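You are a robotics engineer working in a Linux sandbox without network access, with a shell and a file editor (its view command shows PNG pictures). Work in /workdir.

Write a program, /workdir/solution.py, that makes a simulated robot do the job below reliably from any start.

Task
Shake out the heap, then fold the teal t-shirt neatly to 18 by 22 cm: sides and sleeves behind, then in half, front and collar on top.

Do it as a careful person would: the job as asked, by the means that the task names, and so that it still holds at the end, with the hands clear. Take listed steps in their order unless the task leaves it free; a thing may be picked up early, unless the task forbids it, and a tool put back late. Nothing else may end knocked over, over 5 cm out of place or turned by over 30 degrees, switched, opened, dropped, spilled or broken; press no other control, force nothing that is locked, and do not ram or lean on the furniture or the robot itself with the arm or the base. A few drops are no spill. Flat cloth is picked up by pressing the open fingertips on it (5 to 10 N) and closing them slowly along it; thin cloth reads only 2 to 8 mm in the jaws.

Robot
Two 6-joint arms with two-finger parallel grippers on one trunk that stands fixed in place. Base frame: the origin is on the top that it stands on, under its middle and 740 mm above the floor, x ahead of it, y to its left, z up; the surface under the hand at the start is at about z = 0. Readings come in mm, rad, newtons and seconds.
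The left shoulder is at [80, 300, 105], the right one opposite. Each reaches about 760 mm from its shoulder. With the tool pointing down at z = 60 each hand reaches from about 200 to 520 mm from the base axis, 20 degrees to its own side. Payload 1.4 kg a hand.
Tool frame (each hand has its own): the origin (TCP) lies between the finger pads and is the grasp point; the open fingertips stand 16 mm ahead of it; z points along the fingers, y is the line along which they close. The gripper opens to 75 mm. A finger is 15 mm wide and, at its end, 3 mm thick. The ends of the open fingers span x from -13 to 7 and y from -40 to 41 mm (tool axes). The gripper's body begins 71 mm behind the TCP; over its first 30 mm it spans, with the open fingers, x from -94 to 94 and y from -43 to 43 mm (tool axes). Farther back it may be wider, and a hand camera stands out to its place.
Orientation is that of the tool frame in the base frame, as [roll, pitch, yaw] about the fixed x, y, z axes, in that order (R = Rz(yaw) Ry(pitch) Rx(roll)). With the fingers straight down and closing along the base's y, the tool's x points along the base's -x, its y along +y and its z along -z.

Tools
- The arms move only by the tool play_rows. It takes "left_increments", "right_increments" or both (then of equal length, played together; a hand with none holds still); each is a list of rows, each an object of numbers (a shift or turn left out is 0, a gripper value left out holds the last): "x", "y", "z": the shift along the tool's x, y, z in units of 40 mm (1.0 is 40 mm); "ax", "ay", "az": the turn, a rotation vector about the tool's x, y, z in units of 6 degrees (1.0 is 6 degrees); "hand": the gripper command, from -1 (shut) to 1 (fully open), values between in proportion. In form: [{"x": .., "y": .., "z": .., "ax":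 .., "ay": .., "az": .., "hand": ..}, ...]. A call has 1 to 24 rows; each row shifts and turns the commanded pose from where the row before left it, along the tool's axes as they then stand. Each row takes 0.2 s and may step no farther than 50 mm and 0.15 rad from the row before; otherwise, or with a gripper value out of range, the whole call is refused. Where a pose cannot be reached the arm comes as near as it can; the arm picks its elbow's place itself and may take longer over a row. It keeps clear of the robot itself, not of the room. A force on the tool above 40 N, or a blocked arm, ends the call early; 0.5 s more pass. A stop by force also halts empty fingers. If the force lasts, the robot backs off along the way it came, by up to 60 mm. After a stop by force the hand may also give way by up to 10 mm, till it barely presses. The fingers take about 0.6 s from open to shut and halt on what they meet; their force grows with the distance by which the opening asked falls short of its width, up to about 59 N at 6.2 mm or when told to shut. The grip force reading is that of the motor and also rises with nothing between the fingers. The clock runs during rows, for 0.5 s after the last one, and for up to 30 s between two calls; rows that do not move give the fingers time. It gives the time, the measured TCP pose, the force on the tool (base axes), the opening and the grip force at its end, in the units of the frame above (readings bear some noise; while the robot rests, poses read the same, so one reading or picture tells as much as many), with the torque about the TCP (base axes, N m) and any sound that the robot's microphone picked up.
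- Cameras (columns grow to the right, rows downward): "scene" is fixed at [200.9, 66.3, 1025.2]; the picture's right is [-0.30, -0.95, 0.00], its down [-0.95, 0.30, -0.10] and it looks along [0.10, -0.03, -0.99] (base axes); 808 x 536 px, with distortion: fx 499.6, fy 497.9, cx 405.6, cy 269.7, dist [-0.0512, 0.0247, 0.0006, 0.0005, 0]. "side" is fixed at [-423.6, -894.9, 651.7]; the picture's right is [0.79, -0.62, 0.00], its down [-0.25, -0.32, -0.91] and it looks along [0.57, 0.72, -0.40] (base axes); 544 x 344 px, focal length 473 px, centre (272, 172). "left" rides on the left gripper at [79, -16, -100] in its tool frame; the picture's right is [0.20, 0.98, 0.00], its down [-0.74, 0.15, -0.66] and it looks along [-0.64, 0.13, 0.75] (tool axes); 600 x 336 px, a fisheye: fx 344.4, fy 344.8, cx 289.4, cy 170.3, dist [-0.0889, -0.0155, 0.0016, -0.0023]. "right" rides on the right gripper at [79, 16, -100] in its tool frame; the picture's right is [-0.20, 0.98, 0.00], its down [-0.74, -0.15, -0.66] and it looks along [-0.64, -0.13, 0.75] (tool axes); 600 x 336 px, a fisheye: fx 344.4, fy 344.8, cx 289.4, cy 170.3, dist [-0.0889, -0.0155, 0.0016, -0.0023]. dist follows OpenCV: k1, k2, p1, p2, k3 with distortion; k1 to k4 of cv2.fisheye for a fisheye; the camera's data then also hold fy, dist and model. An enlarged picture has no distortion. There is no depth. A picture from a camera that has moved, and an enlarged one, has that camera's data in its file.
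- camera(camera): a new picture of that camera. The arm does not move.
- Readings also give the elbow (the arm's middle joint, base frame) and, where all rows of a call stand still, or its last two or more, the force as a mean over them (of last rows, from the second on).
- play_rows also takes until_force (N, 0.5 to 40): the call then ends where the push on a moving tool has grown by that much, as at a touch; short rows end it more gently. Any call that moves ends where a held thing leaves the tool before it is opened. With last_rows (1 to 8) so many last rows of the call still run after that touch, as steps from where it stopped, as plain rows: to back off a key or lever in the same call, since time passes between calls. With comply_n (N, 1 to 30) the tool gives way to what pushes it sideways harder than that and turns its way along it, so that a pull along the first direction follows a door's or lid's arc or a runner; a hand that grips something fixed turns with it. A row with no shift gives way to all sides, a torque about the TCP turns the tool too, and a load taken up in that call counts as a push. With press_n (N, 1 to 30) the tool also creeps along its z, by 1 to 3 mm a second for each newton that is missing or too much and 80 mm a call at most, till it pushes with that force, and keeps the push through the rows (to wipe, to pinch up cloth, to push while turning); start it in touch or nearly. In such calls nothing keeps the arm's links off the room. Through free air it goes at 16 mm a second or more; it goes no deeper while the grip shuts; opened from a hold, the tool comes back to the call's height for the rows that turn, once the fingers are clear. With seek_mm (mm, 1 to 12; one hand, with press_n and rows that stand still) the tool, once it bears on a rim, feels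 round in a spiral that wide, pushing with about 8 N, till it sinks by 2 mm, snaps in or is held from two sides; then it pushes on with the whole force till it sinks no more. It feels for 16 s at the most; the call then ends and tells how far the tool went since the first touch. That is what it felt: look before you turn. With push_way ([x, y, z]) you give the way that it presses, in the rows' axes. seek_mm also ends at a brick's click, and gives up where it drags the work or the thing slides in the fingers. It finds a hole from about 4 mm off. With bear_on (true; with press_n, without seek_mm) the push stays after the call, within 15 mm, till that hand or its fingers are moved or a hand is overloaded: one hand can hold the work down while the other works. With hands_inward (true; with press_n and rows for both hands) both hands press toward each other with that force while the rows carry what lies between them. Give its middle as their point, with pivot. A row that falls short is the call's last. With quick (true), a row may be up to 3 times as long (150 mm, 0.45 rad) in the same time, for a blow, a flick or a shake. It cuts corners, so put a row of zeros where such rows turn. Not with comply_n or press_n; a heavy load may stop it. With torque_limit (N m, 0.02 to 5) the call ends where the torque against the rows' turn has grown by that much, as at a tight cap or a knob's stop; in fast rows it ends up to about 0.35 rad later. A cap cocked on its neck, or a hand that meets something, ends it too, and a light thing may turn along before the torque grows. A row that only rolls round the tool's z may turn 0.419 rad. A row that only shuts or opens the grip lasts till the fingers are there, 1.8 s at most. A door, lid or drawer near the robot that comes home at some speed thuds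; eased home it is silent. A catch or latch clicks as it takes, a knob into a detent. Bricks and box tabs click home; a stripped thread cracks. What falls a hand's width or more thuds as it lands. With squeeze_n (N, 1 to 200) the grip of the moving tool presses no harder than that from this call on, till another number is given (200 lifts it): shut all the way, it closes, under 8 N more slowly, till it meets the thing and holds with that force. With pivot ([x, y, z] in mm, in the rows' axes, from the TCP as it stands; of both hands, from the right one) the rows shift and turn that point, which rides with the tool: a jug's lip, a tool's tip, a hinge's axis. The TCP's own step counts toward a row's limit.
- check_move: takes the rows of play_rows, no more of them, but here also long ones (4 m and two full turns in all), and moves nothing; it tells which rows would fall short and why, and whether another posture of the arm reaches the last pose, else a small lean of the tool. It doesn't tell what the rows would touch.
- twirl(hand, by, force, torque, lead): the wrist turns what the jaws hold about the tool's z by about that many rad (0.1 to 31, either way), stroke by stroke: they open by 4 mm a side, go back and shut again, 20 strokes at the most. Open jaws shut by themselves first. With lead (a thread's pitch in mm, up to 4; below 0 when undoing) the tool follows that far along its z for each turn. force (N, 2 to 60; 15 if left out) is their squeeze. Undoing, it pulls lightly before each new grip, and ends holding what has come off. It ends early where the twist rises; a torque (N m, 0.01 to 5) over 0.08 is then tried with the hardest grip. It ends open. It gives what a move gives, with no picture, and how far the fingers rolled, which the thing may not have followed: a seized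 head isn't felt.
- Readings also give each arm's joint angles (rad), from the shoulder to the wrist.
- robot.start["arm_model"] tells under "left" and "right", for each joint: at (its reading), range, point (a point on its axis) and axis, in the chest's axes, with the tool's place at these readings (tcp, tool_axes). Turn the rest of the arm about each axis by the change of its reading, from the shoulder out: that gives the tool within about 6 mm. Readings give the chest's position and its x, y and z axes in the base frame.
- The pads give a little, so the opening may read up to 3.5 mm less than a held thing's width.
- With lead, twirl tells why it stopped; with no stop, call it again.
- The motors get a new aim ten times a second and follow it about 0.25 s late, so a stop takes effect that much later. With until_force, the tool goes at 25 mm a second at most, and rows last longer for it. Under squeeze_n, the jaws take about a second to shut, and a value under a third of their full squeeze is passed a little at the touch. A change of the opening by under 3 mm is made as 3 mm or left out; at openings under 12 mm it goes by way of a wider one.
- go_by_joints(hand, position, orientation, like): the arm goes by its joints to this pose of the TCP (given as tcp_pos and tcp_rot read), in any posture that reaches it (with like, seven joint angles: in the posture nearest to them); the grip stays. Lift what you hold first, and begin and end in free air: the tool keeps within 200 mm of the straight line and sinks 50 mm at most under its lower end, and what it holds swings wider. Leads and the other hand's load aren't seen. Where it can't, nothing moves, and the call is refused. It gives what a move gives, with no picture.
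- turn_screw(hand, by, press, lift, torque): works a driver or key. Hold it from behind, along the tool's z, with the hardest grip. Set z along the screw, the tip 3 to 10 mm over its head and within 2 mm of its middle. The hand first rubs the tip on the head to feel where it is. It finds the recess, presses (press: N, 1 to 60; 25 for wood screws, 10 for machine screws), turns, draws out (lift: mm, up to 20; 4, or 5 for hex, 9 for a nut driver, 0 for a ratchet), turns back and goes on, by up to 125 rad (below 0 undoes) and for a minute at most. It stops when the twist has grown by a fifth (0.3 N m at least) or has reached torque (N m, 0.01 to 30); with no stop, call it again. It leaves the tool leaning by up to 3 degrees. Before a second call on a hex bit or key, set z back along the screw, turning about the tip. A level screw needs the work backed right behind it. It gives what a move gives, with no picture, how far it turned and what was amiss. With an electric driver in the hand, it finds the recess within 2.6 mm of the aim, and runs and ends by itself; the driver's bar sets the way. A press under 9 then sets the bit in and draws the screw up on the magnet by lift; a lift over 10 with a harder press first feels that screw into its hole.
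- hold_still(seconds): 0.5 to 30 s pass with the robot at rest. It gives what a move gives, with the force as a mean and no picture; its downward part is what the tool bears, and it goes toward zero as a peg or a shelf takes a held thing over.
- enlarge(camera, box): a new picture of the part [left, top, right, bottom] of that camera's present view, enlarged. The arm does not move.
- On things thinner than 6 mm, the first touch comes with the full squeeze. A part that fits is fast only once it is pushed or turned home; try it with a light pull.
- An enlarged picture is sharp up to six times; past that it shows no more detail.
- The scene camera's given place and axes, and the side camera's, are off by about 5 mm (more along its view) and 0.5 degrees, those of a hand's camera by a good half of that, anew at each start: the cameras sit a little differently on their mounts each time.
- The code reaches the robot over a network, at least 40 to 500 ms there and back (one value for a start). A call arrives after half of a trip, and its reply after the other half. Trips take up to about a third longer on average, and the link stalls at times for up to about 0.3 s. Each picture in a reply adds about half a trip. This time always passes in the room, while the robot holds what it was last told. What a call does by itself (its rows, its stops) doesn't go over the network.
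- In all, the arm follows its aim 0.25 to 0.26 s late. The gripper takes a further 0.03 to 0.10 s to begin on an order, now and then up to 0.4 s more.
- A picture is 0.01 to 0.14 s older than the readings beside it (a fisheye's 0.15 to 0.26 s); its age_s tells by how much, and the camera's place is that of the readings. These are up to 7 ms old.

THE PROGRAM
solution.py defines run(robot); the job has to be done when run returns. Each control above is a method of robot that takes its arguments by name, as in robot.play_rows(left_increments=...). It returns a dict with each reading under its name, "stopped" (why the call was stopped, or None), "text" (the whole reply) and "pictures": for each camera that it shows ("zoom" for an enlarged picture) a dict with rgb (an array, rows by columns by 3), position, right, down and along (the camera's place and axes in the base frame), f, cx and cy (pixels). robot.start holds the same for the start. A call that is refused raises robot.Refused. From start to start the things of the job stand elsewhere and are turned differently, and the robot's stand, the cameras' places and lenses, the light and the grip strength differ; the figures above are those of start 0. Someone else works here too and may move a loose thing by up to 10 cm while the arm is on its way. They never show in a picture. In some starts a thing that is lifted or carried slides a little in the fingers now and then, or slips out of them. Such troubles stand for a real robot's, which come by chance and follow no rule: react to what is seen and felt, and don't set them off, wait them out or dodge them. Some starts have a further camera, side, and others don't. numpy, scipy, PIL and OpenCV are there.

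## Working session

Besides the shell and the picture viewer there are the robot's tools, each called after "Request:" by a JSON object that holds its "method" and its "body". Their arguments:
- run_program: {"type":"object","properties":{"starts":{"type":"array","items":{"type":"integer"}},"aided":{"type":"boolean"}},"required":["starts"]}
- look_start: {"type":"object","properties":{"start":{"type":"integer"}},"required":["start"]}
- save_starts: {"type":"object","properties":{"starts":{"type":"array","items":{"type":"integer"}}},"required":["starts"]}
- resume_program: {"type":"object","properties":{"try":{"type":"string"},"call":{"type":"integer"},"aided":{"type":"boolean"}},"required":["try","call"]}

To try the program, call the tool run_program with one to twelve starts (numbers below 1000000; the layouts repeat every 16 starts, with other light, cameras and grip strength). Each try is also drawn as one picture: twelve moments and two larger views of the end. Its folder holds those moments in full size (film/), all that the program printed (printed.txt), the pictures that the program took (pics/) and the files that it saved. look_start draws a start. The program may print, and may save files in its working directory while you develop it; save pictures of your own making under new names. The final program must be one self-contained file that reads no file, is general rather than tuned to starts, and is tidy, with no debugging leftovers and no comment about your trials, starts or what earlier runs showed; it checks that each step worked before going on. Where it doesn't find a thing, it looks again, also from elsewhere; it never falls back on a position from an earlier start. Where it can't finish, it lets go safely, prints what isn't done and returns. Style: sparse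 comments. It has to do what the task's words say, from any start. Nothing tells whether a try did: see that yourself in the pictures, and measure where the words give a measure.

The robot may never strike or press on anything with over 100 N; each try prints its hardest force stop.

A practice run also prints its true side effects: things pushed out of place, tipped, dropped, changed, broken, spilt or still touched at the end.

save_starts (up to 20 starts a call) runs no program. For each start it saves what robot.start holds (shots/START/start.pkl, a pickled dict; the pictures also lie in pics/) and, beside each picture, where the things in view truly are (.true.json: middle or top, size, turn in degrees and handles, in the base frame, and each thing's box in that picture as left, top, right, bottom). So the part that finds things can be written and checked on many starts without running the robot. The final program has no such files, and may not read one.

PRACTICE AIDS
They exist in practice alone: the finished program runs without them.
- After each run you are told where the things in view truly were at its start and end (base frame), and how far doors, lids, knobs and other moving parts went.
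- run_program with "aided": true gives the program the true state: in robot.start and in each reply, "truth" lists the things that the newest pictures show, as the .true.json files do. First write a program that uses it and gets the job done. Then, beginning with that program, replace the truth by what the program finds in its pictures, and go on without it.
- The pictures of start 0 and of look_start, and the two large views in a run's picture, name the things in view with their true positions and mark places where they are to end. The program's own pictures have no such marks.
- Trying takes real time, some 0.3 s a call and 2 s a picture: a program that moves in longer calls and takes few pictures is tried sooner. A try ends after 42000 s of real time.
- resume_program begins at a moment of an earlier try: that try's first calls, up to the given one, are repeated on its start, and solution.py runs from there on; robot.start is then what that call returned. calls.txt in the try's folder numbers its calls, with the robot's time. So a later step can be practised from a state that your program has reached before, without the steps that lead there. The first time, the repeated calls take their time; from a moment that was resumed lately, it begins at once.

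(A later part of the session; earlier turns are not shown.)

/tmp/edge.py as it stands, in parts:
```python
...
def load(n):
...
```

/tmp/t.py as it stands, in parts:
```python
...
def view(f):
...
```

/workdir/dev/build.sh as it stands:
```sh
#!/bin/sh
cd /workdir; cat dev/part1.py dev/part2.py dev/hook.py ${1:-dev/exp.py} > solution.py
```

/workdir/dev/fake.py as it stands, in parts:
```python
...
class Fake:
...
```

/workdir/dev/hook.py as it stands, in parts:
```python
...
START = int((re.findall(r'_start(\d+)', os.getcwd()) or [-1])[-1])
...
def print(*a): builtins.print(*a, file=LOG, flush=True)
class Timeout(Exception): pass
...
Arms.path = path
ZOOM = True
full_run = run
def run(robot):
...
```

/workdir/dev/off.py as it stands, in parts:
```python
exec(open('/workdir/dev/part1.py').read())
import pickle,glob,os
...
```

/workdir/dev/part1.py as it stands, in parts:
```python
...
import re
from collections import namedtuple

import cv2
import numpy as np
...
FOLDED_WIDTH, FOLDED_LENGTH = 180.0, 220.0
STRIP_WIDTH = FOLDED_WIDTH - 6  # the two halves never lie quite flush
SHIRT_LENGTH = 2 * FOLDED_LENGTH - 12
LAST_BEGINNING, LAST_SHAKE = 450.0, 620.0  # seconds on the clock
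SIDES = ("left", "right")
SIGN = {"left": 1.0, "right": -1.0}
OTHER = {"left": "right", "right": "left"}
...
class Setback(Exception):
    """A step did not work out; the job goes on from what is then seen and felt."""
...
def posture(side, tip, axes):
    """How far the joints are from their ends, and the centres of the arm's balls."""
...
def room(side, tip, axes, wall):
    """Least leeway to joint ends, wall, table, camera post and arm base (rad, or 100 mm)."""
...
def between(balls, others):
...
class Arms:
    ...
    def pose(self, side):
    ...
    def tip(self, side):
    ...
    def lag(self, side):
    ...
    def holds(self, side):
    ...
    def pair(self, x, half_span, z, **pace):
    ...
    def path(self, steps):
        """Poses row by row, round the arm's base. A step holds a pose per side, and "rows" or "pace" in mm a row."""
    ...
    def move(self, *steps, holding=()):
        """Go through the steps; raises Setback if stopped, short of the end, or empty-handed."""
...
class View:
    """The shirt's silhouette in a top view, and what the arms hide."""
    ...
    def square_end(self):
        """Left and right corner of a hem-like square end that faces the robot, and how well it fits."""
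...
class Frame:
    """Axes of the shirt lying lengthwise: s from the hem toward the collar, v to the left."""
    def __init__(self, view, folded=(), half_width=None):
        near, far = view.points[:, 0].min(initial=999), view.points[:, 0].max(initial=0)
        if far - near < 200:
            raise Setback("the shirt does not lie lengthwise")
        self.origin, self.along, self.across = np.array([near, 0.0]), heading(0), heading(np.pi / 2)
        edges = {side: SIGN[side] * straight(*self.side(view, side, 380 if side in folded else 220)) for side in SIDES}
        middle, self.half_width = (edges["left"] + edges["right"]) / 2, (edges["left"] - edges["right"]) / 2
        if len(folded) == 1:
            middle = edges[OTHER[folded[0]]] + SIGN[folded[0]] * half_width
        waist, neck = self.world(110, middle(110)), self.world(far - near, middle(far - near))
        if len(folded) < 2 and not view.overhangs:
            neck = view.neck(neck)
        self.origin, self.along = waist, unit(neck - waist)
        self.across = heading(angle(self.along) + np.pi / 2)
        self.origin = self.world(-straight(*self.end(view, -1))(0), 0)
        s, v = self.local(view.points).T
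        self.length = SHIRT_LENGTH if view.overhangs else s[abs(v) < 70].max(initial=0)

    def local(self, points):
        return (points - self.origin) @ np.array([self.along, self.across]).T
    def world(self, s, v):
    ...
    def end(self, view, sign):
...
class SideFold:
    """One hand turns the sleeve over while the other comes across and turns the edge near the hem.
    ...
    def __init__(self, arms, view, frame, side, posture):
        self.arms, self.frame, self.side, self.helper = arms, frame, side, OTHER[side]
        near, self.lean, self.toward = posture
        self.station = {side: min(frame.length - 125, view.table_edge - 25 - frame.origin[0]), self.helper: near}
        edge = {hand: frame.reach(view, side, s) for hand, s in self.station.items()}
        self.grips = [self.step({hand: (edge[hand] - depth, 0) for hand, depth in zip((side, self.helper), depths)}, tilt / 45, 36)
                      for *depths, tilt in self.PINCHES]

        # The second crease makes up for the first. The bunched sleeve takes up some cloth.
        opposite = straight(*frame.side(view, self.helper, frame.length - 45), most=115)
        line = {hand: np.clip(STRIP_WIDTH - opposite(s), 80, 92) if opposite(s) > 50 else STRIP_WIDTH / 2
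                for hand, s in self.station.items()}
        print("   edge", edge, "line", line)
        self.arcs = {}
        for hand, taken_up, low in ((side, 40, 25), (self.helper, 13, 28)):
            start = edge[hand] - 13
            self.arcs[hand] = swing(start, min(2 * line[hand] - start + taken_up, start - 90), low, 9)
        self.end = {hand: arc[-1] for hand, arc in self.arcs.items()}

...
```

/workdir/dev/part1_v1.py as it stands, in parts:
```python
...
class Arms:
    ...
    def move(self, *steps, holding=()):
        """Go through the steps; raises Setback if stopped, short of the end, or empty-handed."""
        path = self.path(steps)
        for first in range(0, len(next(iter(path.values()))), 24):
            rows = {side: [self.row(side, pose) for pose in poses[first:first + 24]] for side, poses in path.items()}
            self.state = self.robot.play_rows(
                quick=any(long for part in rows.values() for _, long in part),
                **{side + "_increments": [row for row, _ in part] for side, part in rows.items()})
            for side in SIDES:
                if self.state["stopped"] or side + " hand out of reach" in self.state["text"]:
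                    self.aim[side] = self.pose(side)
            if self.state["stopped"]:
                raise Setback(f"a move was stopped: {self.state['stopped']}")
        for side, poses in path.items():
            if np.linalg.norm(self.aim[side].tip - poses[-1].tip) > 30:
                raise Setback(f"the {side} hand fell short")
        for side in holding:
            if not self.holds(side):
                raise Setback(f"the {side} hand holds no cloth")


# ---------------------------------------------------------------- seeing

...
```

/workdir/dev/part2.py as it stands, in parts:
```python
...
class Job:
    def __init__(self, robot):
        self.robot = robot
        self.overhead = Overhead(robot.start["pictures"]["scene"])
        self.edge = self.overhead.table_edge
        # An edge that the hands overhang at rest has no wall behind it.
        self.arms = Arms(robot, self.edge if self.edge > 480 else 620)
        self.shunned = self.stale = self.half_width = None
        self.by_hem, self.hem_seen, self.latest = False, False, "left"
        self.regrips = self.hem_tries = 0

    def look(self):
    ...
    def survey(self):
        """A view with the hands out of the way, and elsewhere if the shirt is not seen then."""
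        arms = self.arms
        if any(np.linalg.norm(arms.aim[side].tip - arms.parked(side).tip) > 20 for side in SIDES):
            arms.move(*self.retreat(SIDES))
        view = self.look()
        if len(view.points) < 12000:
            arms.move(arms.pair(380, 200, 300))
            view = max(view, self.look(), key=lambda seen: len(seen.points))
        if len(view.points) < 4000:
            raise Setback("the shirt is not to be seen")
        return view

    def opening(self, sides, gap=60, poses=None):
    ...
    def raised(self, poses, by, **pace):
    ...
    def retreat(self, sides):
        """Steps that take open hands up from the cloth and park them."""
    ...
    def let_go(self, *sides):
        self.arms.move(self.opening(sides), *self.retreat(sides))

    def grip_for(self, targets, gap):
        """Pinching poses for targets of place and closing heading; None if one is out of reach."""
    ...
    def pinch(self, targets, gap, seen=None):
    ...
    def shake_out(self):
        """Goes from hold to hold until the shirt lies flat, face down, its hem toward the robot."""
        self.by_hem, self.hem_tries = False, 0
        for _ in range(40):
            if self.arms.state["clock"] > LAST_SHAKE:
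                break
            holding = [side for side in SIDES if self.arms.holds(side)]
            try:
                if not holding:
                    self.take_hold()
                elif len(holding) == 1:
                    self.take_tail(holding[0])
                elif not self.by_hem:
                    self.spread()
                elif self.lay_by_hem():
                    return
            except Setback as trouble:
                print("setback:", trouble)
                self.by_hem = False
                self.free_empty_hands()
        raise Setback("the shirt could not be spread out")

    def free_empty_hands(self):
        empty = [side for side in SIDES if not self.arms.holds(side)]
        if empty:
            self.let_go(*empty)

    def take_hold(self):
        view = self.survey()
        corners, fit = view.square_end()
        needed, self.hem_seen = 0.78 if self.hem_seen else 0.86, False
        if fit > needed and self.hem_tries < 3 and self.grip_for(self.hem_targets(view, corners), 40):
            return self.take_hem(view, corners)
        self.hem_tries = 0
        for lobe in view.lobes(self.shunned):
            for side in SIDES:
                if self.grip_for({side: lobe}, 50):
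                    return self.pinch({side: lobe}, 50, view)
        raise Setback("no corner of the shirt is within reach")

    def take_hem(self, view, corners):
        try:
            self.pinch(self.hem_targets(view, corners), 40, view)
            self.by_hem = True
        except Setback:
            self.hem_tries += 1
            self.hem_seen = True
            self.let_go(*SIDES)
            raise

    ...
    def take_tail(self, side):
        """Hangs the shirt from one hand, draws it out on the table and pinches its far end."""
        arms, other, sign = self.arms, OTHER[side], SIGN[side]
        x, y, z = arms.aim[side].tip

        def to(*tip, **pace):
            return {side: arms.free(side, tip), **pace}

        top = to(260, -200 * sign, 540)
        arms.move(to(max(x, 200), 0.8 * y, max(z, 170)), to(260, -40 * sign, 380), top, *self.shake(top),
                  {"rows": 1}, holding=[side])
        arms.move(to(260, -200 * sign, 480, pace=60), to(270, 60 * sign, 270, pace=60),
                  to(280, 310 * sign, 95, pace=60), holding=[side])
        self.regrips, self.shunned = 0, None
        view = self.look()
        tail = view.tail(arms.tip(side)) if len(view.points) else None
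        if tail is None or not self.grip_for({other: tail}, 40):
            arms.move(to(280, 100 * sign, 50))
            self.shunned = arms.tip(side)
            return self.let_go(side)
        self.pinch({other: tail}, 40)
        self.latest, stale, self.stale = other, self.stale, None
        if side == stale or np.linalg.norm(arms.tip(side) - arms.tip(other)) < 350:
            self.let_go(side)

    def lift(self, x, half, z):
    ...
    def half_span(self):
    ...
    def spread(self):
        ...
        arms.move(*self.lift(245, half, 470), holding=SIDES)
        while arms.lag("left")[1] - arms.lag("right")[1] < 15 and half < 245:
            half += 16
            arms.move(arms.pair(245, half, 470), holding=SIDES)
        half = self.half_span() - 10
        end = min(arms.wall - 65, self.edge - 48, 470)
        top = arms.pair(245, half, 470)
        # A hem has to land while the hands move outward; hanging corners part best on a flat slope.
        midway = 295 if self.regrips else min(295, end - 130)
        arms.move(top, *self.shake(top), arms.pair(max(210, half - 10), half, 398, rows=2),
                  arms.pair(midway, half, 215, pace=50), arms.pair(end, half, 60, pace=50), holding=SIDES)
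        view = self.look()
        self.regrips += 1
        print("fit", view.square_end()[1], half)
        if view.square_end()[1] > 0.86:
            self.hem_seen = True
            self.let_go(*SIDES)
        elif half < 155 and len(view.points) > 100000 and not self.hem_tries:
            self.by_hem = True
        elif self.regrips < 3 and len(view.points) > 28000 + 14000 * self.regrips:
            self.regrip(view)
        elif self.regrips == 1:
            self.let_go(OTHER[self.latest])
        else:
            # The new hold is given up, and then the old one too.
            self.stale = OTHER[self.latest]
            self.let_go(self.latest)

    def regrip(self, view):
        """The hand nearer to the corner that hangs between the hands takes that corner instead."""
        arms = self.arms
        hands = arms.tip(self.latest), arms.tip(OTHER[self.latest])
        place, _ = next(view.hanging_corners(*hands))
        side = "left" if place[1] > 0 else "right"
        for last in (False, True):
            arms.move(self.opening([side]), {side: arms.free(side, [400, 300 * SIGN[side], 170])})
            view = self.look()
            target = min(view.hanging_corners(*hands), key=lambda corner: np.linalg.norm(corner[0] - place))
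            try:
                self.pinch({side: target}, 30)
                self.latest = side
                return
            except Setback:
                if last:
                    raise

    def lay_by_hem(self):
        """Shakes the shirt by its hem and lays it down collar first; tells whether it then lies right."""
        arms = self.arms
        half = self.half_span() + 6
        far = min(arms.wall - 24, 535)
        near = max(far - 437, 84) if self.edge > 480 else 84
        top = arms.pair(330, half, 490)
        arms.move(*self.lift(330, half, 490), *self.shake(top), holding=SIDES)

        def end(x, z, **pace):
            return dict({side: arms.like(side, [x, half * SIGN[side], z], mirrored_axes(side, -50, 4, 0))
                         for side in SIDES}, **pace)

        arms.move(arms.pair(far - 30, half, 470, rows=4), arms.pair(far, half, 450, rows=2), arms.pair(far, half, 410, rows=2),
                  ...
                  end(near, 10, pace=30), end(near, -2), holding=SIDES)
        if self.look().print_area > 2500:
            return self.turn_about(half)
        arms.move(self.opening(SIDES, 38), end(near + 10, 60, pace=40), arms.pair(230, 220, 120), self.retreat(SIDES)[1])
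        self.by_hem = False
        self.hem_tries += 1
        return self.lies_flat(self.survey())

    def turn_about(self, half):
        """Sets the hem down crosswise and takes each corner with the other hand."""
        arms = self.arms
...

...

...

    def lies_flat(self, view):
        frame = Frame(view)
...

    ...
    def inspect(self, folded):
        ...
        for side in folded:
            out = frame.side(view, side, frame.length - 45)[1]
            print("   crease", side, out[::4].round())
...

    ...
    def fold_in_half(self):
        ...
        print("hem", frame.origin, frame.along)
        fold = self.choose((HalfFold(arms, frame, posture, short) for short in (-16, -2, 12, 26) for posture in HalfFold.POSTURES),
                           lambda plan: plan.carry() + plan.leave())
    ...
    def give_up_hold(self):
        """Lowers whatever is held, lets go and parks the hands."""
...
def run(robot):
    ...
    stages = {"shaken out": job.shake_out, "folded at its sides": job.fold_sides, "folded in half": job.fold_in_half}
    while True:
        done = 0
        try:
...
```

View /tmp/a.png

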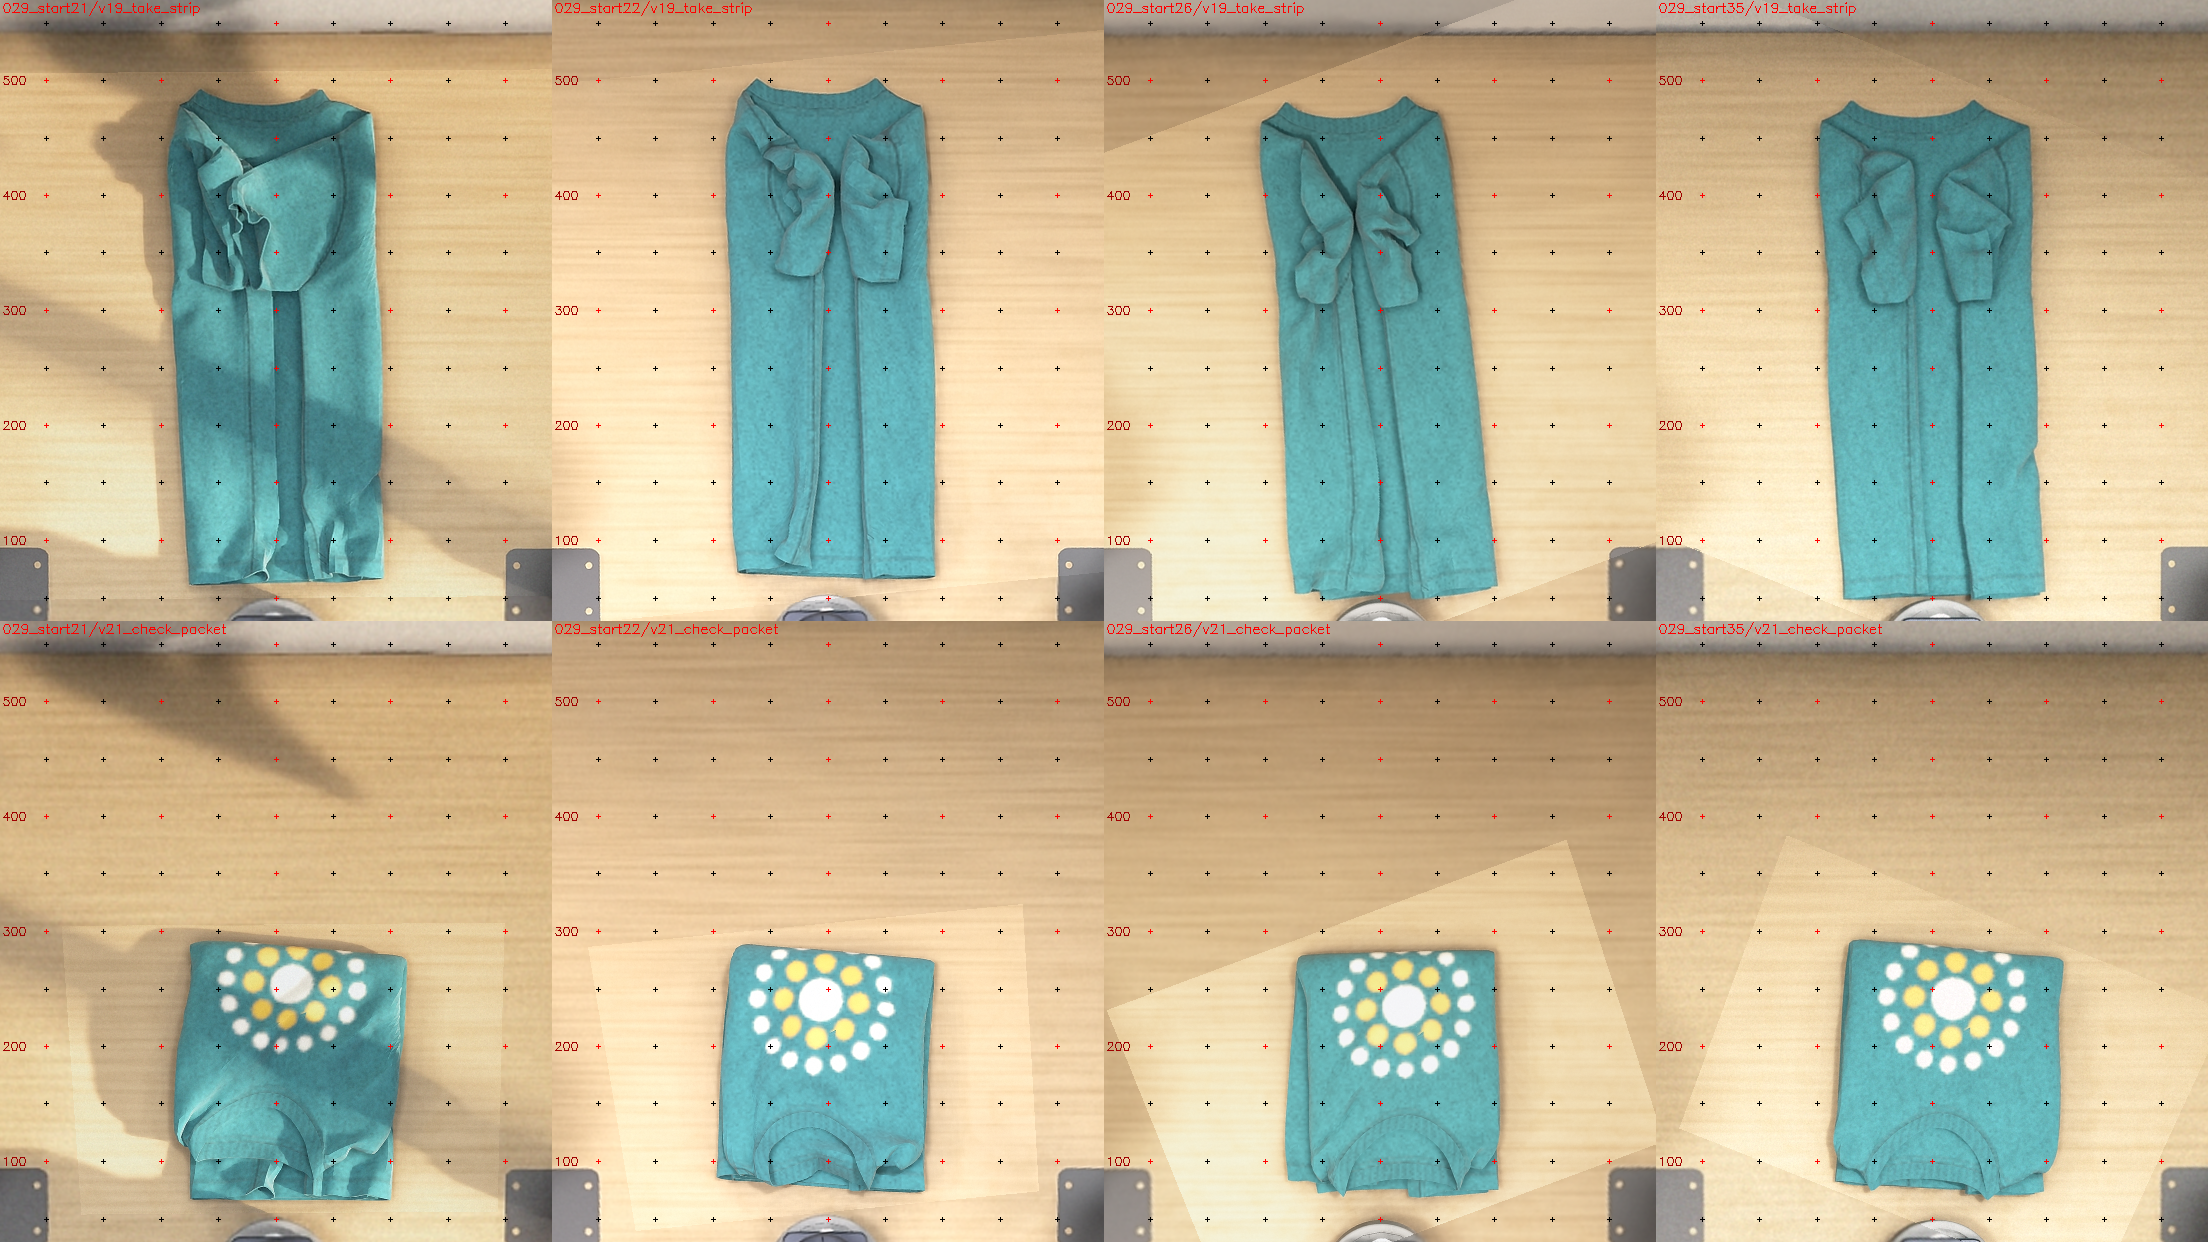

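```bash
cd /workdir && grep -h "out of reach" runs/029_start28/log.txt | grep "!" | cut -c1-420 | sort | uniq -c | sort -rn | head -5
python3 - <<'EOF'
import re
p1=open('dev/part1.py').read(); p2=open('dev/part2.py').read()
def sub(s,a,b):
    assert s.count(a)==1,(s.count(a),a); return s.replace(a,b)
p1=sub(p1,"STRIP_WIDTH = FOLDED_WIDTH - 6 ","STRIP_WIDTH = FOLDED_WIDTH - 8 ")
p1=sub(p1,'''            short = re.search(r"(left|right) hand out of reach\\D*(\\d+)", self.state["text"])
            if self.state["stopped"] or short:
                for side, poses in path.items():
                    played = short and side != short[1] and not self.state["stopped"]
                    self.aim[side] = poses[first + int(short[2]) - 1]._replace(gap=None) if played else self.pose(side)
                if any(np.linalg.norm(self.aim[side].tip - poses[-1].tip) > 25 for side, poses in path.items()) or not short:
                    raise Setback(f"a move ended early: {self.state['stopped'] or short[0]}")
''','''            if self.state["stopped"]:
                self.aim.update({side: self.pose(side) for side in path})
                raise Setback(f"a move ended early: {self.state['stopped']}")
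            short = dict(re.findall(r"(left|right) hand out of reach\\D*(\\d+)", self.state["text"]))
            if short:
                last = first + min(map(int, short.values())) - 1
                for side, poses in path.items():
                    self.aim[side] = self.pose(side) if side in short else poses[last]._replace(gap=None)
                if any(np.linalg.norm(self.aim[side].tip - poses[-1].tip) > 25 for side, poses in path.items()):
                    raise Setback("a move fell short")
''')
p1=sub(p1,'''        self.length = SHIRT_LENGTH if view.overhangs else s[abs(v) < 70].max(initial=0)
''','''        self.length = SHIRT_LENGTH if view.overhangs else s[abs(v) < 70].max(initial=0)
        self.crease_length = min(self.length - 45, view.table_edge - 65 - self.origin[0])
''')
p1=sub(p1,'''        self.station = {side: min(frame.length - 125, view.table_edge - 25 - frame.origin[0]), self.helper: near}
''','''        on_table = view.table_edge - 32 - frame.world(0, 180 * SIGN[side])[0]
        self.station = {side: min(frame.length - 125, on_table), self.helper: near}
''')
p1=sub(p1,"frame.side(view, self.helper, frame.length - 45)","frame.side(view, self.helper, frame.crease_length)")
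p1=sub(p1,'''        print("   edge", edge, "line", line)\n''','')

p2=sub(p2,'''        self.by_hem, self.hem_seen, self.latest = False, False, "left"
        self.regrips = self.hem_tries = 0
''','''        self.by_hem = self.hem_seen = self.regripped = self.face_up = False
        self.latest, self.hem_tries = "left", 0
''')
p2=sub(p2,'''        self.arms.move(self.opening(sides), *self.retreat(sides))
''','''        arms = self.arms
        arms.move(self.opening(sides), *self.retreat(sides))
        # A free hand far from its aim shows that the aim was lost track of in a blocked move.
        arms.aim.update({side: arms.pose(side) for side in sides if np.linalg.norm(arms.lag(side)) > 14})
''')
p2=sub(p2,'''        self.by_hem, self.hem_tries = False, 0
        for _ in range(40):
            if self.arms.state["clock"] > LAST_SHAKE:
                break
            holding''','''        self.by_hem, self.hem_tries, in_a_row = False, 0, 0
        while self.arms.state["clock"] < LAST_SHAKE and in_a_row < 6:
            holding''')
p2=sub(p2,'''                    return
            except Setback as trouble:
                print("setback:", trouble)
                self.by_hem = False
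                self.free_empty_hands()
        raise Setback("the shirt could not be spread out")

    def free_empty_hands(self):
        empty = [side for side in SIDES if not self.arms.holds(side)]
        if empty:
            self.let_go(*empty)
''','''                    return
                in_a_row = 0
            except Setback as trouble:
                print("setback:", trouble)
                self.by_hem, in_a_row = False, in_a_row + 1
                empty = [side for side in SIDES if not self.arms.holds(side)]
                if empty and in_a_row < 3:
                    self.let_go(*empty)
                else:
                    self.give_up_hold()
        raise Setback("the shirt could not be spread out")
''')
p2=sub(p2,'''                if self.grip_for({side: lobe}, 50):
                    return''','''                if self.grip_for({side: lobe}, 50):
                    self.stale = side  # a hold on the heap takes in too much cloth to be kept
                    return''')
p2=sub(p2,'''            self.by_hem = True
        except Setback:
            self.hem_tries += 1''','''            self.by_hem = self.half_span() > 112
        except Setback:
            self.hem_tries += 1''')
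p2=sub(p2,'''        arms, other, sign = self.arms, OTHER[side], SIGN[side]
        x, y, z = arms.aim[side].tip
''','''        arms, sign = self.arms, SIGN[side]
        # If the same hand takes the far end, the shirt comes to lie the other way up.
        taker, self.face_up = side if self.face_up else OTHER[side], False
        x, y, z = arms.aim[side].tip
''')
p2=sub(p2,"        self.regrips, self.shunned = 0, None\n","        self.regripped, self.shunned = False, None\n")
p2=sub(p2,"not self.grip_for({other: tail}, 40):","not self.grip_for({taker: tail}, 40):")
p2=sub(p2,'''        self.pinch({other: tail}, 40)
        self.latest, stale, self.stale = other, self.stale, None
        if side == stale or np.linalg.norm(arms.tip(side) - arms.tip(other)) < 350:
''','''        if taker == side:
            self.let_go(side)
        self.pinch({taker: tail}, 40)
        self.latest, stale, self.stale = taker, self.stale, None
        if taker != side and (side == stale or self.half_span() < 175):
''')
p2=sub(p2,"midway = 295 if self.regrips else","midway = 295 if self.regripped else")
p2=sub(p2,'''        self.regrips += 1
        print("fit", view.square_end()[1], half)
''','')
p2=sub(p2,'''        elif self.regrips < 3 and len(view.points) > 28000 + 14000 * self.regrips:
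            self.regrip(view)
        elif self.regrips == 1:
            self.let_go(OTHER[self.latest])
        else:
''','''        elif len(view.points) > 42000 and not self.regripped:
            self.regrip(view)
        else:
''')
p2=sub(p2,'''                self.latest = side
                return''','''                self.latest, self.regripped = side, True
                return''')
p2=sub(p2,"        half = self.half_span() + 6\n        far","        half = max(self.half_span() + 6, 130)\n        far")
p2=sub(p2,'''        if self.look().print_area > 2500:
            return self.turn_about(half)
        arms.move(self.opening(SIDES, 38), end(near + 10, 60, pace=40), arms.pair(230, 220, 120), self.retreat(SIDES)[1])
        self.by_hem = False
        self.hem_tries += 1
        return self.lies_flat(self.survey())
''','''        self.by_hem, self.face_up = False, self.look().print_area > 2500
        if self.face_up:
            arms.move(*self.lift(300, half, 300), holding=SIDES)
            self.let_go("left")
            return False
        arms.move(self.opening(SIDES, 38), end(near + 10, 60, pace=40), arms.pair(230, 220, 120), self.retreat(SIDES)[1])
        self.hem_tries += 1
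        return self.lies_flat(self.survey())
''')
a=p2.index("    def turn_about"); b=p2.index("    def lies_flat"); p2=p2[:a]+p2[b:]
p2=re.sub(r' *print\("(flat\?|frame|   crease|plan refused|hem|folded)".*\n','',p2)
p2=sub(p2,"frame.side(view, side, frame.length - 45)[1]","frame.side(view, side, frame.crease_length)[1]")
p2=sub(p2,"for short in (-16, -2, 12, 26)","for short in (-10, 2, 14, 26)")
p2=sub(p2,'''            except Setback:
                arms.move(self.opening(SIDES))
''','''            except Setback:
                with suppress(Setback):
                    arms.move(self.opening(SIDES))
''')
p1=sub(p1,"from collections import namedtuple\n","from collections import namedtuple\nfrom contextlib import suppress\n")
a=p2.index("    while True:\n        done = 0")
p2=p2[:a]+'''    for _ in range(4):
        done = 0
        try:
            for stage in stages.values():
                stage()
                done += 1
            print("The shirt is shaken out and folded.")
            return
        except Setback as trouble:
            print("setback:", trouble)
            job.give_up_hold()
        if job.arms.state["clock"] > LAST_BEGINNING:
            break
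    print(f"Not done: the shirt is not properly {', nor '.join(list(stages)[done:])}.")
'''
open('dev/part1.py','w').write(p1); open('dev/part2.py','w').write(p2)
h=open('dev/hook.py').read()
h=sub(h,"ZOOM = True\n",'''def after(cls, name, report):
    real = getattr(cls, name)
    def patched(self, *a, **k):
        out = real(self, *a, **k); report(self, out, *a); return out
    setattr(cls, name, patched)
after(View, 'square_end', lambda s, out: print('fit', out[1], 0))
def frame_report(s, out, view, folded=(), *a):
    print('frame', s.origin, s.along, s.length)
    for k in folded or SIDES: print('   side', k, s.side(view, k, s.length - 20)[1][::4].round())
after(Frame, '__init__', frame_report)
after(Job, 'lies_flat', lambda s, out, *a: print('flat', out))
after(SideFold, '__init__', lambda s, out, *a: print('   sidefold', a[-1], s.station, {k: (v[0].round(), v[-1].round()) for k, v in s.arcs.items()}))
after(HalfFold, '__init__', lambda s, out, *a: print('   halffold', a[-2:], s.held))
after(Arms, 'reaches', lambda s, out, *a: out or print('plan refused', s.robot.last['text'][:300]))
def packet_report(s, out):
    w, l = sorted(cv2.minAreaRect(np.float32(s.outline))[1]); print('folded', w, l, out[0] / w / l, out[1], np.hypot(*s.points.T).min())
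after(View, 'packet', packet_report)
ZOOM = True
''')
open('dev/hook.py','w').write(h)
EOF
sed -n 1,40p dev/fake.py; grep -n "plan refused" -A1 runs/029_start21/log.txt | cut -c1-330; sed -n '/v19_take/,$p' runs/029_start21/log.txt | cut -c1-250
```

```text
      7    ! ['right hand out of reach, approached as far as the arm can: row 1 (row 1: the arm would meet the other arm; short by 55.0 mm and 0.07 rad)']
      6    ! ['right hand out of reach, approached as far as the arm can: row 1 (row 1: the arm would meet the other arm; short by 57.0 mm and 0.07 rad)']
      5    ! ['right hand out of reach, approached as far as the arm can: row 1 (row 1: the arm would meet the other arm; short by 58.0 mm and 0.07 rad)']
      4    ! ['right hand out of reach, approached as far as the arm can: row 1 (row 1: the arm would meet the other arm; short by 59.0 mm and 0.07 rad)']
      4    ! ['right hand out of reach, approached as far as the arm can: row 1 (row 1: the arm would meet the other arm; short by 56.0 mm and 0.07 rad)']
"""kinematic stand-in: catches coding errors and unreachable rows before a slow run"""
import sys,os,pickle,runpy,numpy as np,tempfile,json
sys.path.insert(0,'/workdir/dev')
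from lib0 import ik,Rot
class Fake:
    class Refused(Exception): pass
    def __init__(s,no):
        s.start=pickle.load(open(f'/workdir/shots/{no}/start.pkl','rb')); s.tr=json.load(open(f'/workdir/shots/{no}/pics/000_scene.true.json'))['things']; s.start['truth']=s.tr
        s.p={k:np.array(s.start[k+'_tcp_pos']) for k in('left','right')}; s.R={k:Rot.from_euler('xyz',s.start[k+'_tcp_rot']).as_matrix() for k in s.p}; s.t=0; s.g={k:75 for k in s.p}
    def reply(s):
        r={'stopped':None,'text':'clock','clock':s.t,'pictures':{},'truth':s.tr}
        for k in s.p: r.update({k+'_tcp_pos':list(s.p[k]),k+'_tcp_rot':list(Rot.from_matrix(s.R[k]).as_euler('xyz')),k+'_force':[0,0,0],k+'_opening':s.g[k],k+'_finger_force':0})
        return r
    def play_rows(s,quick=False,**kw):
        for k in s.p:
            rows=kw.get(k+'_increments')
            if not rows: continue
            assert len(rows)<=24; n=len(rows)
            for row in rows:
                d=np.array([row.get(a,0) for a in 'xyz'])*40; w=np.radians(6)*np.array([row.get(a,0) for a in('ax','ay','az')])
                f=3 if quick else 1
                assert np.linalg.norm(d)<=50*f and np.linalg.norm(w)<=0.15*f,(d,w); assert abs(row.get('hand',0))<=1
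                s.p[k]=s.p[k]+s.R[k]@d; s.R[k]=s.R[k]@Rot.from_rotvec(w).as_matrix()
                if 'hand' in row: s.g[k]=max(4,(row['hand']+1)*37.5)
                m,q,pt=ik(k,s.p[k],s.R[k])
                if m<0: print('   FAKE unreachable',k,np.round(s.p[k]),np.round(q,2),round(m,2))
        s.t+=0.2*n+0.7; return s.reply()
    def check_move(s,**kw):
        assert all(len(v)<=24 for v in kw.values() if isinstance(v,list)); return s.reply()
    def hold_still(s,seconds): s.t+=seconds; return s.reply()
    def camera(s,camera): r=s.reply(); r['pictures'][camera]=s.start['pictures'][camera]; s.t+=.3; return r
    def enlarge(s,camera,box): r=s.reply(); r['pictures']['zoom']=s.start['pictures'][camera]; s.t+=.3; return r
if __name__=='__main__':
    for no in map(int,sys.argv[1:]):
        d=f'/tmp/fake/x_start{no}'; os.makedirs(d,exist_ok=True); os.chdir(d)
        runpy.run_path('/workdir/solution.py')['run'](Fake(no%16))
#105    v19_take_strip area 72141 print 20 open 0.5 top 50.0 [[68, -40, 18], [71, 20, 30], [414, 48, 13], [390, 35, 47], [481, 16, 2]]
    pinch left [463.95  71.77] closing 47 fingers [ 0.4  -0.37 -0.84]
    pinch right [457.91 -69.34] closing 137 fingers [ 0.37  0.4  -0.84]
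#107 [189.4|4692] grasp l [461  78  62] e[-3  6  2] F[-5  2 -1] o35.8 f0 t0 | r [456 -72  64] e[-2 -2  4] F[-1  0  1] o36.1 f0 t-0
#109 [190.9|4713] grasp l [471  69  11] e[ 9  0 18] F[0 1 5] o35.8 f0 t1 | r [467 -65  16] e[10  4 23] F[0 0 5] o36.1 f0 t-1
#110 [192.3|4759] grasp l [472  68  11] e[10 -1 19] F[1 0 3] o2.0 f53 t1 | r [466 -62  16] e[ 9  6 23] F[-1  0  6] o2.2 f54 t-0
#111 [193.8|4801] fold_in_half l [501  67  20] e[-4 -2  2] F[-4  2  0] o2.0 f54 t1 | r [495 -57  22] e[-5  3  4] F[-3 -1  0] o2.2 f54 t-0
#112    v20_fold_in_half area 72833 print 54 open 0.51 top 52.0 [[104, -49, 18], [103, 8, 29], [452, 47, 14], [428, 29, 46], [519, 18, 2]]
hem [ 98.23 -18.76] [1.   0.06]
    ? arms apart (5, 'row', 20, 'balls', 5, 5)
    ? arms apart (9, 'row', 17, 'balls', 5, 5)
#114 [198.6|4936] fold_in_half l [114  44  23] e[3 0 5] F[ 0 -1  1] o2.0 f54 t15 | r [136 -74  27] e[3 5 9] F[1 2 4] o2.2 f54 t-15
    ? arms apart (5, 'row', 2, 'balls', 5, 5)
#115 [202.2|5016] fold_in_half l [286 412 164] e[-4  2 -1] F[-1 -2 -2] o74.8 f0 t0 | r [ 292 -412  167] e[ 2 -2  2] F[-3  0 -2] o74.8 f0 t-0
#116    v21_check_packet area 33705 print 833 open 0.27 top 43.0 [[72, -32, 20], [75, 19, 26], [181, 64, 21], [218, -11, 9], [104, 16, 13]]
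folded 193.09237670898438 223.05392456054688 0.952379571956074 5225 69.00724599634447
The shirt is shaken out and folded.
```

```bash
cd /workdir && cat > dev/exp.py <<'EOF'
def experiment(robot):
    LIMIT[0] = 290
    if START in (29, 30):
        real = Job.grip_for
        def grip_for(self, targets, gap):
            if sys._getframe(1).f_code.co_name == 'take_hold' and list(targets) == ['left'] and self.arms.state['clock'] < 5: return None
            return real(self, targets, gap)
        Job.grip_for = grip_for
    if START % 16 == 2:
        init, step = SideFold.__init__, SideFold.step
        shift = {82: -28, 114: 22}.get(START, 0)
        def carry(self):
            steps, s0 = [], self.station[self.side]
            for row in range(9):
                self.station[self.side] = s0 + shift * min(1, (row + 1) / 7)
                steps.append(self.step({hand: self.arcs[hand][row] for hand in SIDES}, (row + 1) / 9))
            self.station[self.side] = s0
            return steps
        def leave(self, real=SideFold.leave):
            self.station[self.side] += shift; out = real(self); self.station[self.side] -= shift
            return out
        SideFold.carry, SideFold.leave = carry, leave
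        real_half = Job.fold_in_half
        def half(self):
            try: real_half(self)
            except Setback as e: print('setback:', e)
            raise Timeout()
        Job.fold_in_half = half
    full_run(robot)
EOF
sh dev/build.sh && python3 dev/fake3.py 24 runs/029_start24/v01*.pkl runs/029_start21/v0[2-2]*.pkl runs/029_start21/v09*.pkl runs/029_start21/v1*.pkl runs/029_start21/v2*.pkl 2>&1 | cut -c1-170 | grep -v "^#[0-9]* \[" | tail -60
```

```text
#64    v12_take_tail area 52182 print 14 open 0.19 top 97.0 [[230, -159, 2], [224, -100, 1], [194, -47, 1], [302, -158, 1], [256, -99, 61]]
    pinch left [416.83 116.48] closing 134 fingers [ 0.  0. -1.]
#72    v13_spread area 52171 print 11 open 0.19 top 97.0 [[230, -159, 2], [224, -100, 1], [194, -47, 1], [302, -158, 1], [256, -99, 61]]
fit 0.5709908 0
#74    v14_regrip area 52764 print 26 open 0.19 top 97.0 [[230, -159, 2], [224, -100, 1], [194, -47, 1], [302, -158, 1], [256, -99, 61]]
    pinch right [128.52  -2.07] closing -108 fingers [-0.12  0.04 -0.99]
#82    v15_spread area 23874 print 462 open 0.19 top 97.0 [[230, -159, 2], [224, -100, 1], [194, -47, 1], [302, -158, 1], [256, -99, 61]]
fit 0.57711947 0
#86    v16_take_tail area 23874 print 462 open 0.19 top 97.0 [[230, -159, 2], [224, -100, 1], [194, -47, 1], [302, -158, 1], [256, -99, 61]]
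    pinch right [ 157.62 -111.85] closing 156 fingers [ 0.  0. -1.]
#93    v17_take_tail area 23874 print 462 open 0.19 top 97.0 [[230, -159, 2], [224, -100, 1], [194, -47, 1], [302, -158, 1], [256, -99, 61]]
    pinch left [258.92  52.16] closing -32 fingers [-0. -0. -1.]
#103    v18_spread area 23874 print 462 open 0.19 top 97.0 [[230, -159, 2], [224, -100, 1], [194, -47, 1], [302, -158, 1], [256, -99, 61]]
fit 0.57711947 0
#107    v19_take_tail area 23874 print 462 open 0.19 top 97.0 [[230, -159, 2], [224, -100, 1], [194, -47, 1], [302, -158, 1], [256, -99, 61]]
    pinch left [258.92  52.16] closing -32 fingers [-0. -0. -1.]
#114    v20_take_tail area 23874 print 462 open 0.19 top 97.0 [[230, -159, 2], [224, -100, 1], [194, -47, 1], [302, -158, 1], [256, -99, 61]]
    pinch right [ 157.62 -111.85] closing 156 fingers [ 0.  0. -1.]
#122    v21_spread area 23874 print 462 open 0.19 top 97.0 [[230, -159, 2], [224, -100, 1], [194, -47, 1], [302, -158, 1], [256, -99, 61]]
fit 0.57711947 0
#126    v22_take_tail area 23874 print 462 open 0.19 top 97.0 [[230, -159, 2], [224, -100, 1], [194, -47, 1], [302, -158, 1], [256, -99, 61]]
    pinch right [ 157.62 -111.85] closing 156 fingers [ 0.  0. -1.]
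#133    v23_take_tail area 23874 print 462 open 0.19 top 97.0 [[230, -159, 2], [224, -100, 1], [194, -47, 1], [302, -158, 1], [256, -99, 61]]
    pinch left [258.92  52.16] closing -32 fingers [-0. -0. -1.]
#143    v24_spread area 23874 print 462 open 0.19 top 97.0 [[230, -159, 2], [224, -100, 1], [194, -47, 1], [302, -158, 1], [256, -99, 61]]
fit 0.57711947 0
#147    v25_take_tail area 23874 print 462 open 0.19 top 97.0 [[230, -159, 2], [224, -100, 1], [194, -47, 1], [302, -158, 1], [256, -99, 61]]
    pinch left [258.92  52.16] closing -32 fingers [-0. -0. -1.]
#154    v26_take_tail area 23874 print 462 open 0.19 top 97.0 [[230, -159, 2], [224, -100, 1], [194, -47, 1], [302, -158, 1], [256, -99, 61]]
    pinch right [ 157.62 -111.85] closing 156 fingers [ 0.  0. -1.]
Traceback (most recent call last):
  File "/workdir/solution.py", line 1134, in run
    try: experiment(Spy(robot))
         ~~~~~~~~~~^^^^^^^^^^^^
  File "/workdir/solution.py", line 1164, in experiment
    full_run(robot)
    ~~~~~~~~^^^^^^^
  File "/workdir/solution.py", line 1028, in run
    stage()
    ~~~~~^^
  File "/workdir/solution.py", line 751, in shake_out
    self.take_tail(holding[0])
    ~~~~~~~~~~~~~~^^^^^^^^^^^^
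  File "/workdir/solution.py", line 822, in take_tail
    self.pinch({taker: tail}, 40)
    ~~~~~~~~~~^^^^^^^^^^^^^^^^^^^
  File "/workdir/solution.py", line 709, in pinch
    self.grasp([grip] + grips, seen)
    ~~~~~~~~~~^^^^^^^^^^^^^^^^^^^^^^
  File "/workdir/solution.py", line 1097, in grasp
    return _grasp(self, poses, *a)
  File "/workdir/solution.py", line 723, in grasp
    arms.move(pressed, self.opening(empty, 0, pressed))
    ~~~~~~~~~^^^^^^^^^^^^^^^^^^^^^^^^^^^^^^^^^^^^^^^^^^
  File "/workdir/solution.py", line 1055, in move
    if self.state['clock'] > LIMIT[0]: raise Timeout()
                                       ^^^^^^^^^^^^^^^
<run_path>.Timeout
```

```bash
cd /workdir && python3 dev/fake3.py 50 runs/029_start50/v0[1-2]*.pkl runs/029_start21/v09*.pkl runs/029_start50/v0[3-9]*.pkl runs/029_start50/v10*.pkl 2>&1 | cut -c1-170 | grep -v "^#[0-9]* \[" | tail -50
```

```text
    pinch right [205.02 -71.03] closing 127 fingers [ 0.  0. -1.]
#37    v06_spread area 50697 print 0 open 0.19 top 97.0 [[201, 117, 2], [168, 66, 1], [158, 7, 1], [144, 161, 1], [144, 86, 61]]
fit 0.8848367 0
#39    v07_take_hold area 55528 print 0 open 0.19 top 97.0 [[201, 117, 2], [168, 66, 1], [158, 7, 1], [144, 161, 1], [144, 86, 61]]
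fit 0.88878226 0
    pinch left [228.4  103.63] closing 55 fingers [ 0. -0. -1.]
    pinch right [ 288.02 -163.38] closing 145 fingers [ 0.  0. -1.]
#47    v08_lay_by_hem area 85342 print 0 open 0.19 top 97.0 [[201, 117, 2], [168, 66, 1], [158, 7, 1], [144, 161, 1], [144, 86, 61]]
#49    v09_lay_by_hem area 106231 print 0 open 0.19 top 97.0 [[201, 117, 2], [168, 66, 1], [158, 7, 1], [144, 161, 1], [144, 86, 61]]
frame [77.29 -8.68] [1.   0.06] 428.0
   side left [156. 155. 154. 154. 154. 154. 153. 154. 153. 153. 160. 169. 179. 190. 180.]
   side right [ 155.  155.  154.  153.  153.  154.  154.  154.  156.  155.  167.  177.  189.  -58. -178.]
flat True
#51    v10_fold_side area 106229 print 0 open 0.19 top 97.0 [[201, 117, 2], [168, 66, 1], [158, 7, 1], [144, 161, 1], [144, 86, 61]]
frame [77.35 -8.87] [1.   0.07] 428.0
   side left [156. 156. 155. 154. 154. 154. 153. 153. 153. 152. 159. 169. 178. 190. 180.]
   side right [ 155.  155.  153.  153.  153.  153.  155.  154.  156.  156.  167.  177.  189.  -57. -176.]
   sidefold (45, 17, -41) {'left': np.float64(301.5682161660179), 'right': 45} {'left': (array([161.,  19.]), array([48., 25.])), 'right': (array([141.,  19.]), array([42
    pinch left [366.88 182.52] closing 53 fingers [ 0.17 -0.14 -0.98]
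    pinch right [112.45 141.75] closing 95 fingers [-0.28 -0.11 -0.95]
#60    v11_fold_side area 83247 print 0 open 0.19 top 97.0 [[201, 117, 2], [168, 66, 1], [158, 7, 1], [144, 161, 1], [144, 86, 61]]
frame [ 75.29 -11.94] [1.   0.07] 428.0
   side left [ 87.  91.  84.  88.  89.  90.  89.  90.  89.  88.  87.  84.  92. 101.  71.]
   sidefold (45, 17, -41) {'right': np.float64(278.91218247362747), 'left': 45} {'right': (array([156.,  19.]), array([46., 25.])), 'left': (array([140.,  19.]), array([3
    ? arms apart (9, 'row', 8, 'balls', 6, 9)
    pinch right [ 365.36 -158.6 ] closing 135 fingers [ 0.15  0.16 -0.98]
    pinch left [ 130.67 -155.93] closing 93 fingers [-0.29  0.03 -0.96]
    ? arms apart (9, 'row', 8, 'balls', 6, 9)
    ? arms apart (8, 'row', 0, 'balls', 6, 9)
    ? arms apart (12, 'row', 0, 'balls', 5, 4)
#69    v12_fold_in_half area 83247 print 0 open 0.19 top 97.0 [[201, 117, 2], [168, 66, 1], [158, 7, 1], [144, 161, 1], [144, 86, 61]]
frame [ 77.35 -43.81] [1.   0.07] 428.0
   side left [120. 123. 116. 120. 122. 122. 122. 122. 121. 121. 120. 117. 126. 134. 104.]
   side right [125. 123. 122. 121. 121. 121. 121. 122. 121. 122. 131. 140. 153. -58. -62.]
setback: the left side is not folded straight
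Traceback (most recent call last):
  File "/workdir/solution.py", line 1134, in run
    try: experiment(Spy(robot))
         ~~~~~~~~~~^^^^^^^^^^^^
  File "/workdir/solution.py", line 1164, in experiment
    full_run(robot)
    ~~~~~~~~^^^^^^^
  File "/workdir/solution.py", line 1028, in run
    stage()
    ~~~~~^^
  File "/workdir/solution.py", line 1162, in half
    raise Timeout()
<run_path>.Timeout
```

```bash
cd /workdir && cat > /tmp/t.py <<'EOF'
import pickle,sys
sys.path.insert(0,'/workdir/dev')
exec(open('/workdir/dev/part1.py').read()); exec(open('/workdir/dev/part2.py').read())
from fake import Fake
r=Fake(2); d=pickle.load(open('/workdir/runs/029_start50/v10_fold_side.pkl','rb'))
r.start['pictures']['scene']=pickle.load(open('/workdir/runs/029_start50/v01_take_hold.pkl','rb'))['scene']; r.start.update(d['read'])
job=Job(r); view=View(job.overhead,d['scene'],job.arms); frame=Frame(view,('left',),np.poly1d([154]))
for p in SideFold.POSTURES+((38,5,-41),(38,10,-41),(30,10,-41),(38,10,-30),(38,10,-55),(45,10,-60)):
    f=SideFold(job.arms,view,frame,'right',p)
    steps=[job.raised(f.grips[0],60),f.grips[0],f.grips[2],*f.carry(),*f.leave()]
    print(p,[round(between(*(posture(k,*s[k][:2])[1] for k in SIDES))) for s in steps],[round(room('left',*s['left'][:2],620),2) for s in steps])
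EOF
python3 /tmp/t.py
```

```text
(45, 17, -41) [10, 7, 15, 21, 29, 38, 47, 52, 61, 66, 72, 80, 80, 75, 167] [np.float64(0.05), np.float64(0.02), np.float64(0.32), np.float64(0.36), np.float64(0.48), np.float64(0.6), np.float64(0.72), np.float64(0.71), np.float64(0.6), np.float64(0.46), np.float64(0.35), np.float64(0.26), np.float64(0.26), np.float64(0.4), np.float64(0.42)]
(45, 13, -45) [12, 11, 26, 32, 46, 46, 48, 53, 62, 74, 82, 89, 89, 84, 171] [np.float64(0.08), np.float64(0.05), np.float64(0.34), np.float64(0.38), np.float64(0.5), np.float64(0.62), np.float64(0.71), np.float64(0.65), np.float64(0.5), np.float64(0.37), np.float64(0.26), np.float64(0.17), np.float64(0.17), np.float64(0.33), np.float64(0.41)]
(60, 12, -41) [9, 7, 21, 28, 36, 38, 39, 45, 54, 63, 68, 75, 75, 70, 167] [np.float64(0.06), np.float64(0.03), np.float64(0.32), np.float64(0.37), np.float64(0.48), np.float64(0.6), np.float64(0.73), np.float64(0.74), np.float64(0.62), np.float64(0.49), np.float64(0.38), np.float64(0.29), np.float64(0.29), np.float64(0.43), np.float64(0.45)]
(75, 8, -35) [9, 3, 18, 25, 34, 31, 33, 39, 48, 59, 63, 70, 70, 64, 164] [np.float64(0.06), np.float64(0.03), np.float64(0.31), np.float64(0.37), np.float64(0.48), np.float64(0.6), np.float64(0.73), np.float64(0.78), np.float64(0.67), np.float64(0.54), np.float64(0.44), np.float64(0.35), np.float64(0.35), np.float64(0.46), np.float64(0.47)]
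(92, 0, -33) [12, 1, 18, 25, 30, 27, 29, 35, 45, 54, 59, 65, 65, 57, 165] [np.float64(0.1), np.float64(0.08), np.float64(0.33), np.float64(0.39), np.float64(0.51), np.float64(0.63), np.float64(0.75), np.float64(0.77), np.float64(0.64), np.float64(0.52), np.float64(0.42), np.float64(0.34), np.float64(0.34), np.float64(0.46), np.float64(0.47)]
(38, 5, -41) [17, 20, 36, 39, 46, 44, 48, 58, 72, 87, 89, 72, 72, 97, 194] [np.float64(0.04), np.float64(0.11), np.float64(0.38), np.float64(0.42), np.float64(0.53), np.float64(0.65), np.float64(0.6), np.float64(0.42), np.float64(0.25), np.float64(0.1), np.float64(0.03), np.float64(0.02), np.float64(0.02), np.float64(0.15), np.float64(0.38)]
(38, 10, -41) [17, 15, 30, 36, 48, 44, 48, 57, 69, 81, 94, 102, 102, 95, 184] [np.float64(0.1), np.float64(0.09), np.float64(0.36), np.float64(0.4), np.float64(0.52), np.float64(0.63), np.float64(0.69), np.float64(0.53), np.float64(0.36), np.float64(0.22), np.float64(0.12), np.float64(0.05), np.float64(0.05), np.float64(0.23), np.float64(0.39)]
(30, 10, -41) [13, 19, 34, 40, 50, 47, 50, 60, 73, 87, 99, 79, 79, 100, 190] [np.float64(0.02), np.float64(0.1), np.float64(0.37), np.float64(0.41), np.float64(0.52), np.float64(0.64), np.float64(0.64), np.float64(0.46), np.float64(0.29), np.float64(0.15), np.float64(0.04), np.float64(0.03), np.float64(0.03), np.float64(0.17), np.float64(0.38)]
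(38, 10, -30) [17, 15, 30, 37, 43, 45, 48, 57, 65, 70, 76, 82, 82, 75, 188] [np.float64(0.1), np.float64(0.09), np.float64(0.36), np.float64(0.4), np.float64(0.52), np.float64(0.63), np.float64(0.69), np.float64(0.53), np.float64(0.36), np.float64(0.22), np.float64(0.12), np.float64(0.05), np.float64(0.05), np.float64(0.23), np.float64(0.39)]
(38, 10, -55) [17, 15, 30, 36, 48, 44, 48, 57, 69, 80, 93, 103, 103, 99, 175] [np.float64(0.1), np.float64(0.09), np.float64(0.36), np.float64(0.4), np.float64(0.52), np.float64(0.63), np.float64(0.69), np.float64(0.53), np.float64(0.36), np.float64(0.22), np.float64(0.12), np.float64(0.05), np.float64(0.05), np.float64(0.23), np.float64(0.39)]
(45, 10, -60) [14, 12, 27, 34, 46, 43, 46, 55, 64, 75, 88, 94, 94, 90, 168] [np.float64(0.09), np.float64(0.07), np.float64(0.35), np.float64(0.4), np.float64(0.51), np.float64(0.63), np.float64(0.7), np.float64(0.58), np.float64(0.43), np.float64(0.29), np.float64(0.19), np.float64(0.11), np.float64(0.11), np.float64(0.28), np.float64(0.41)]
```

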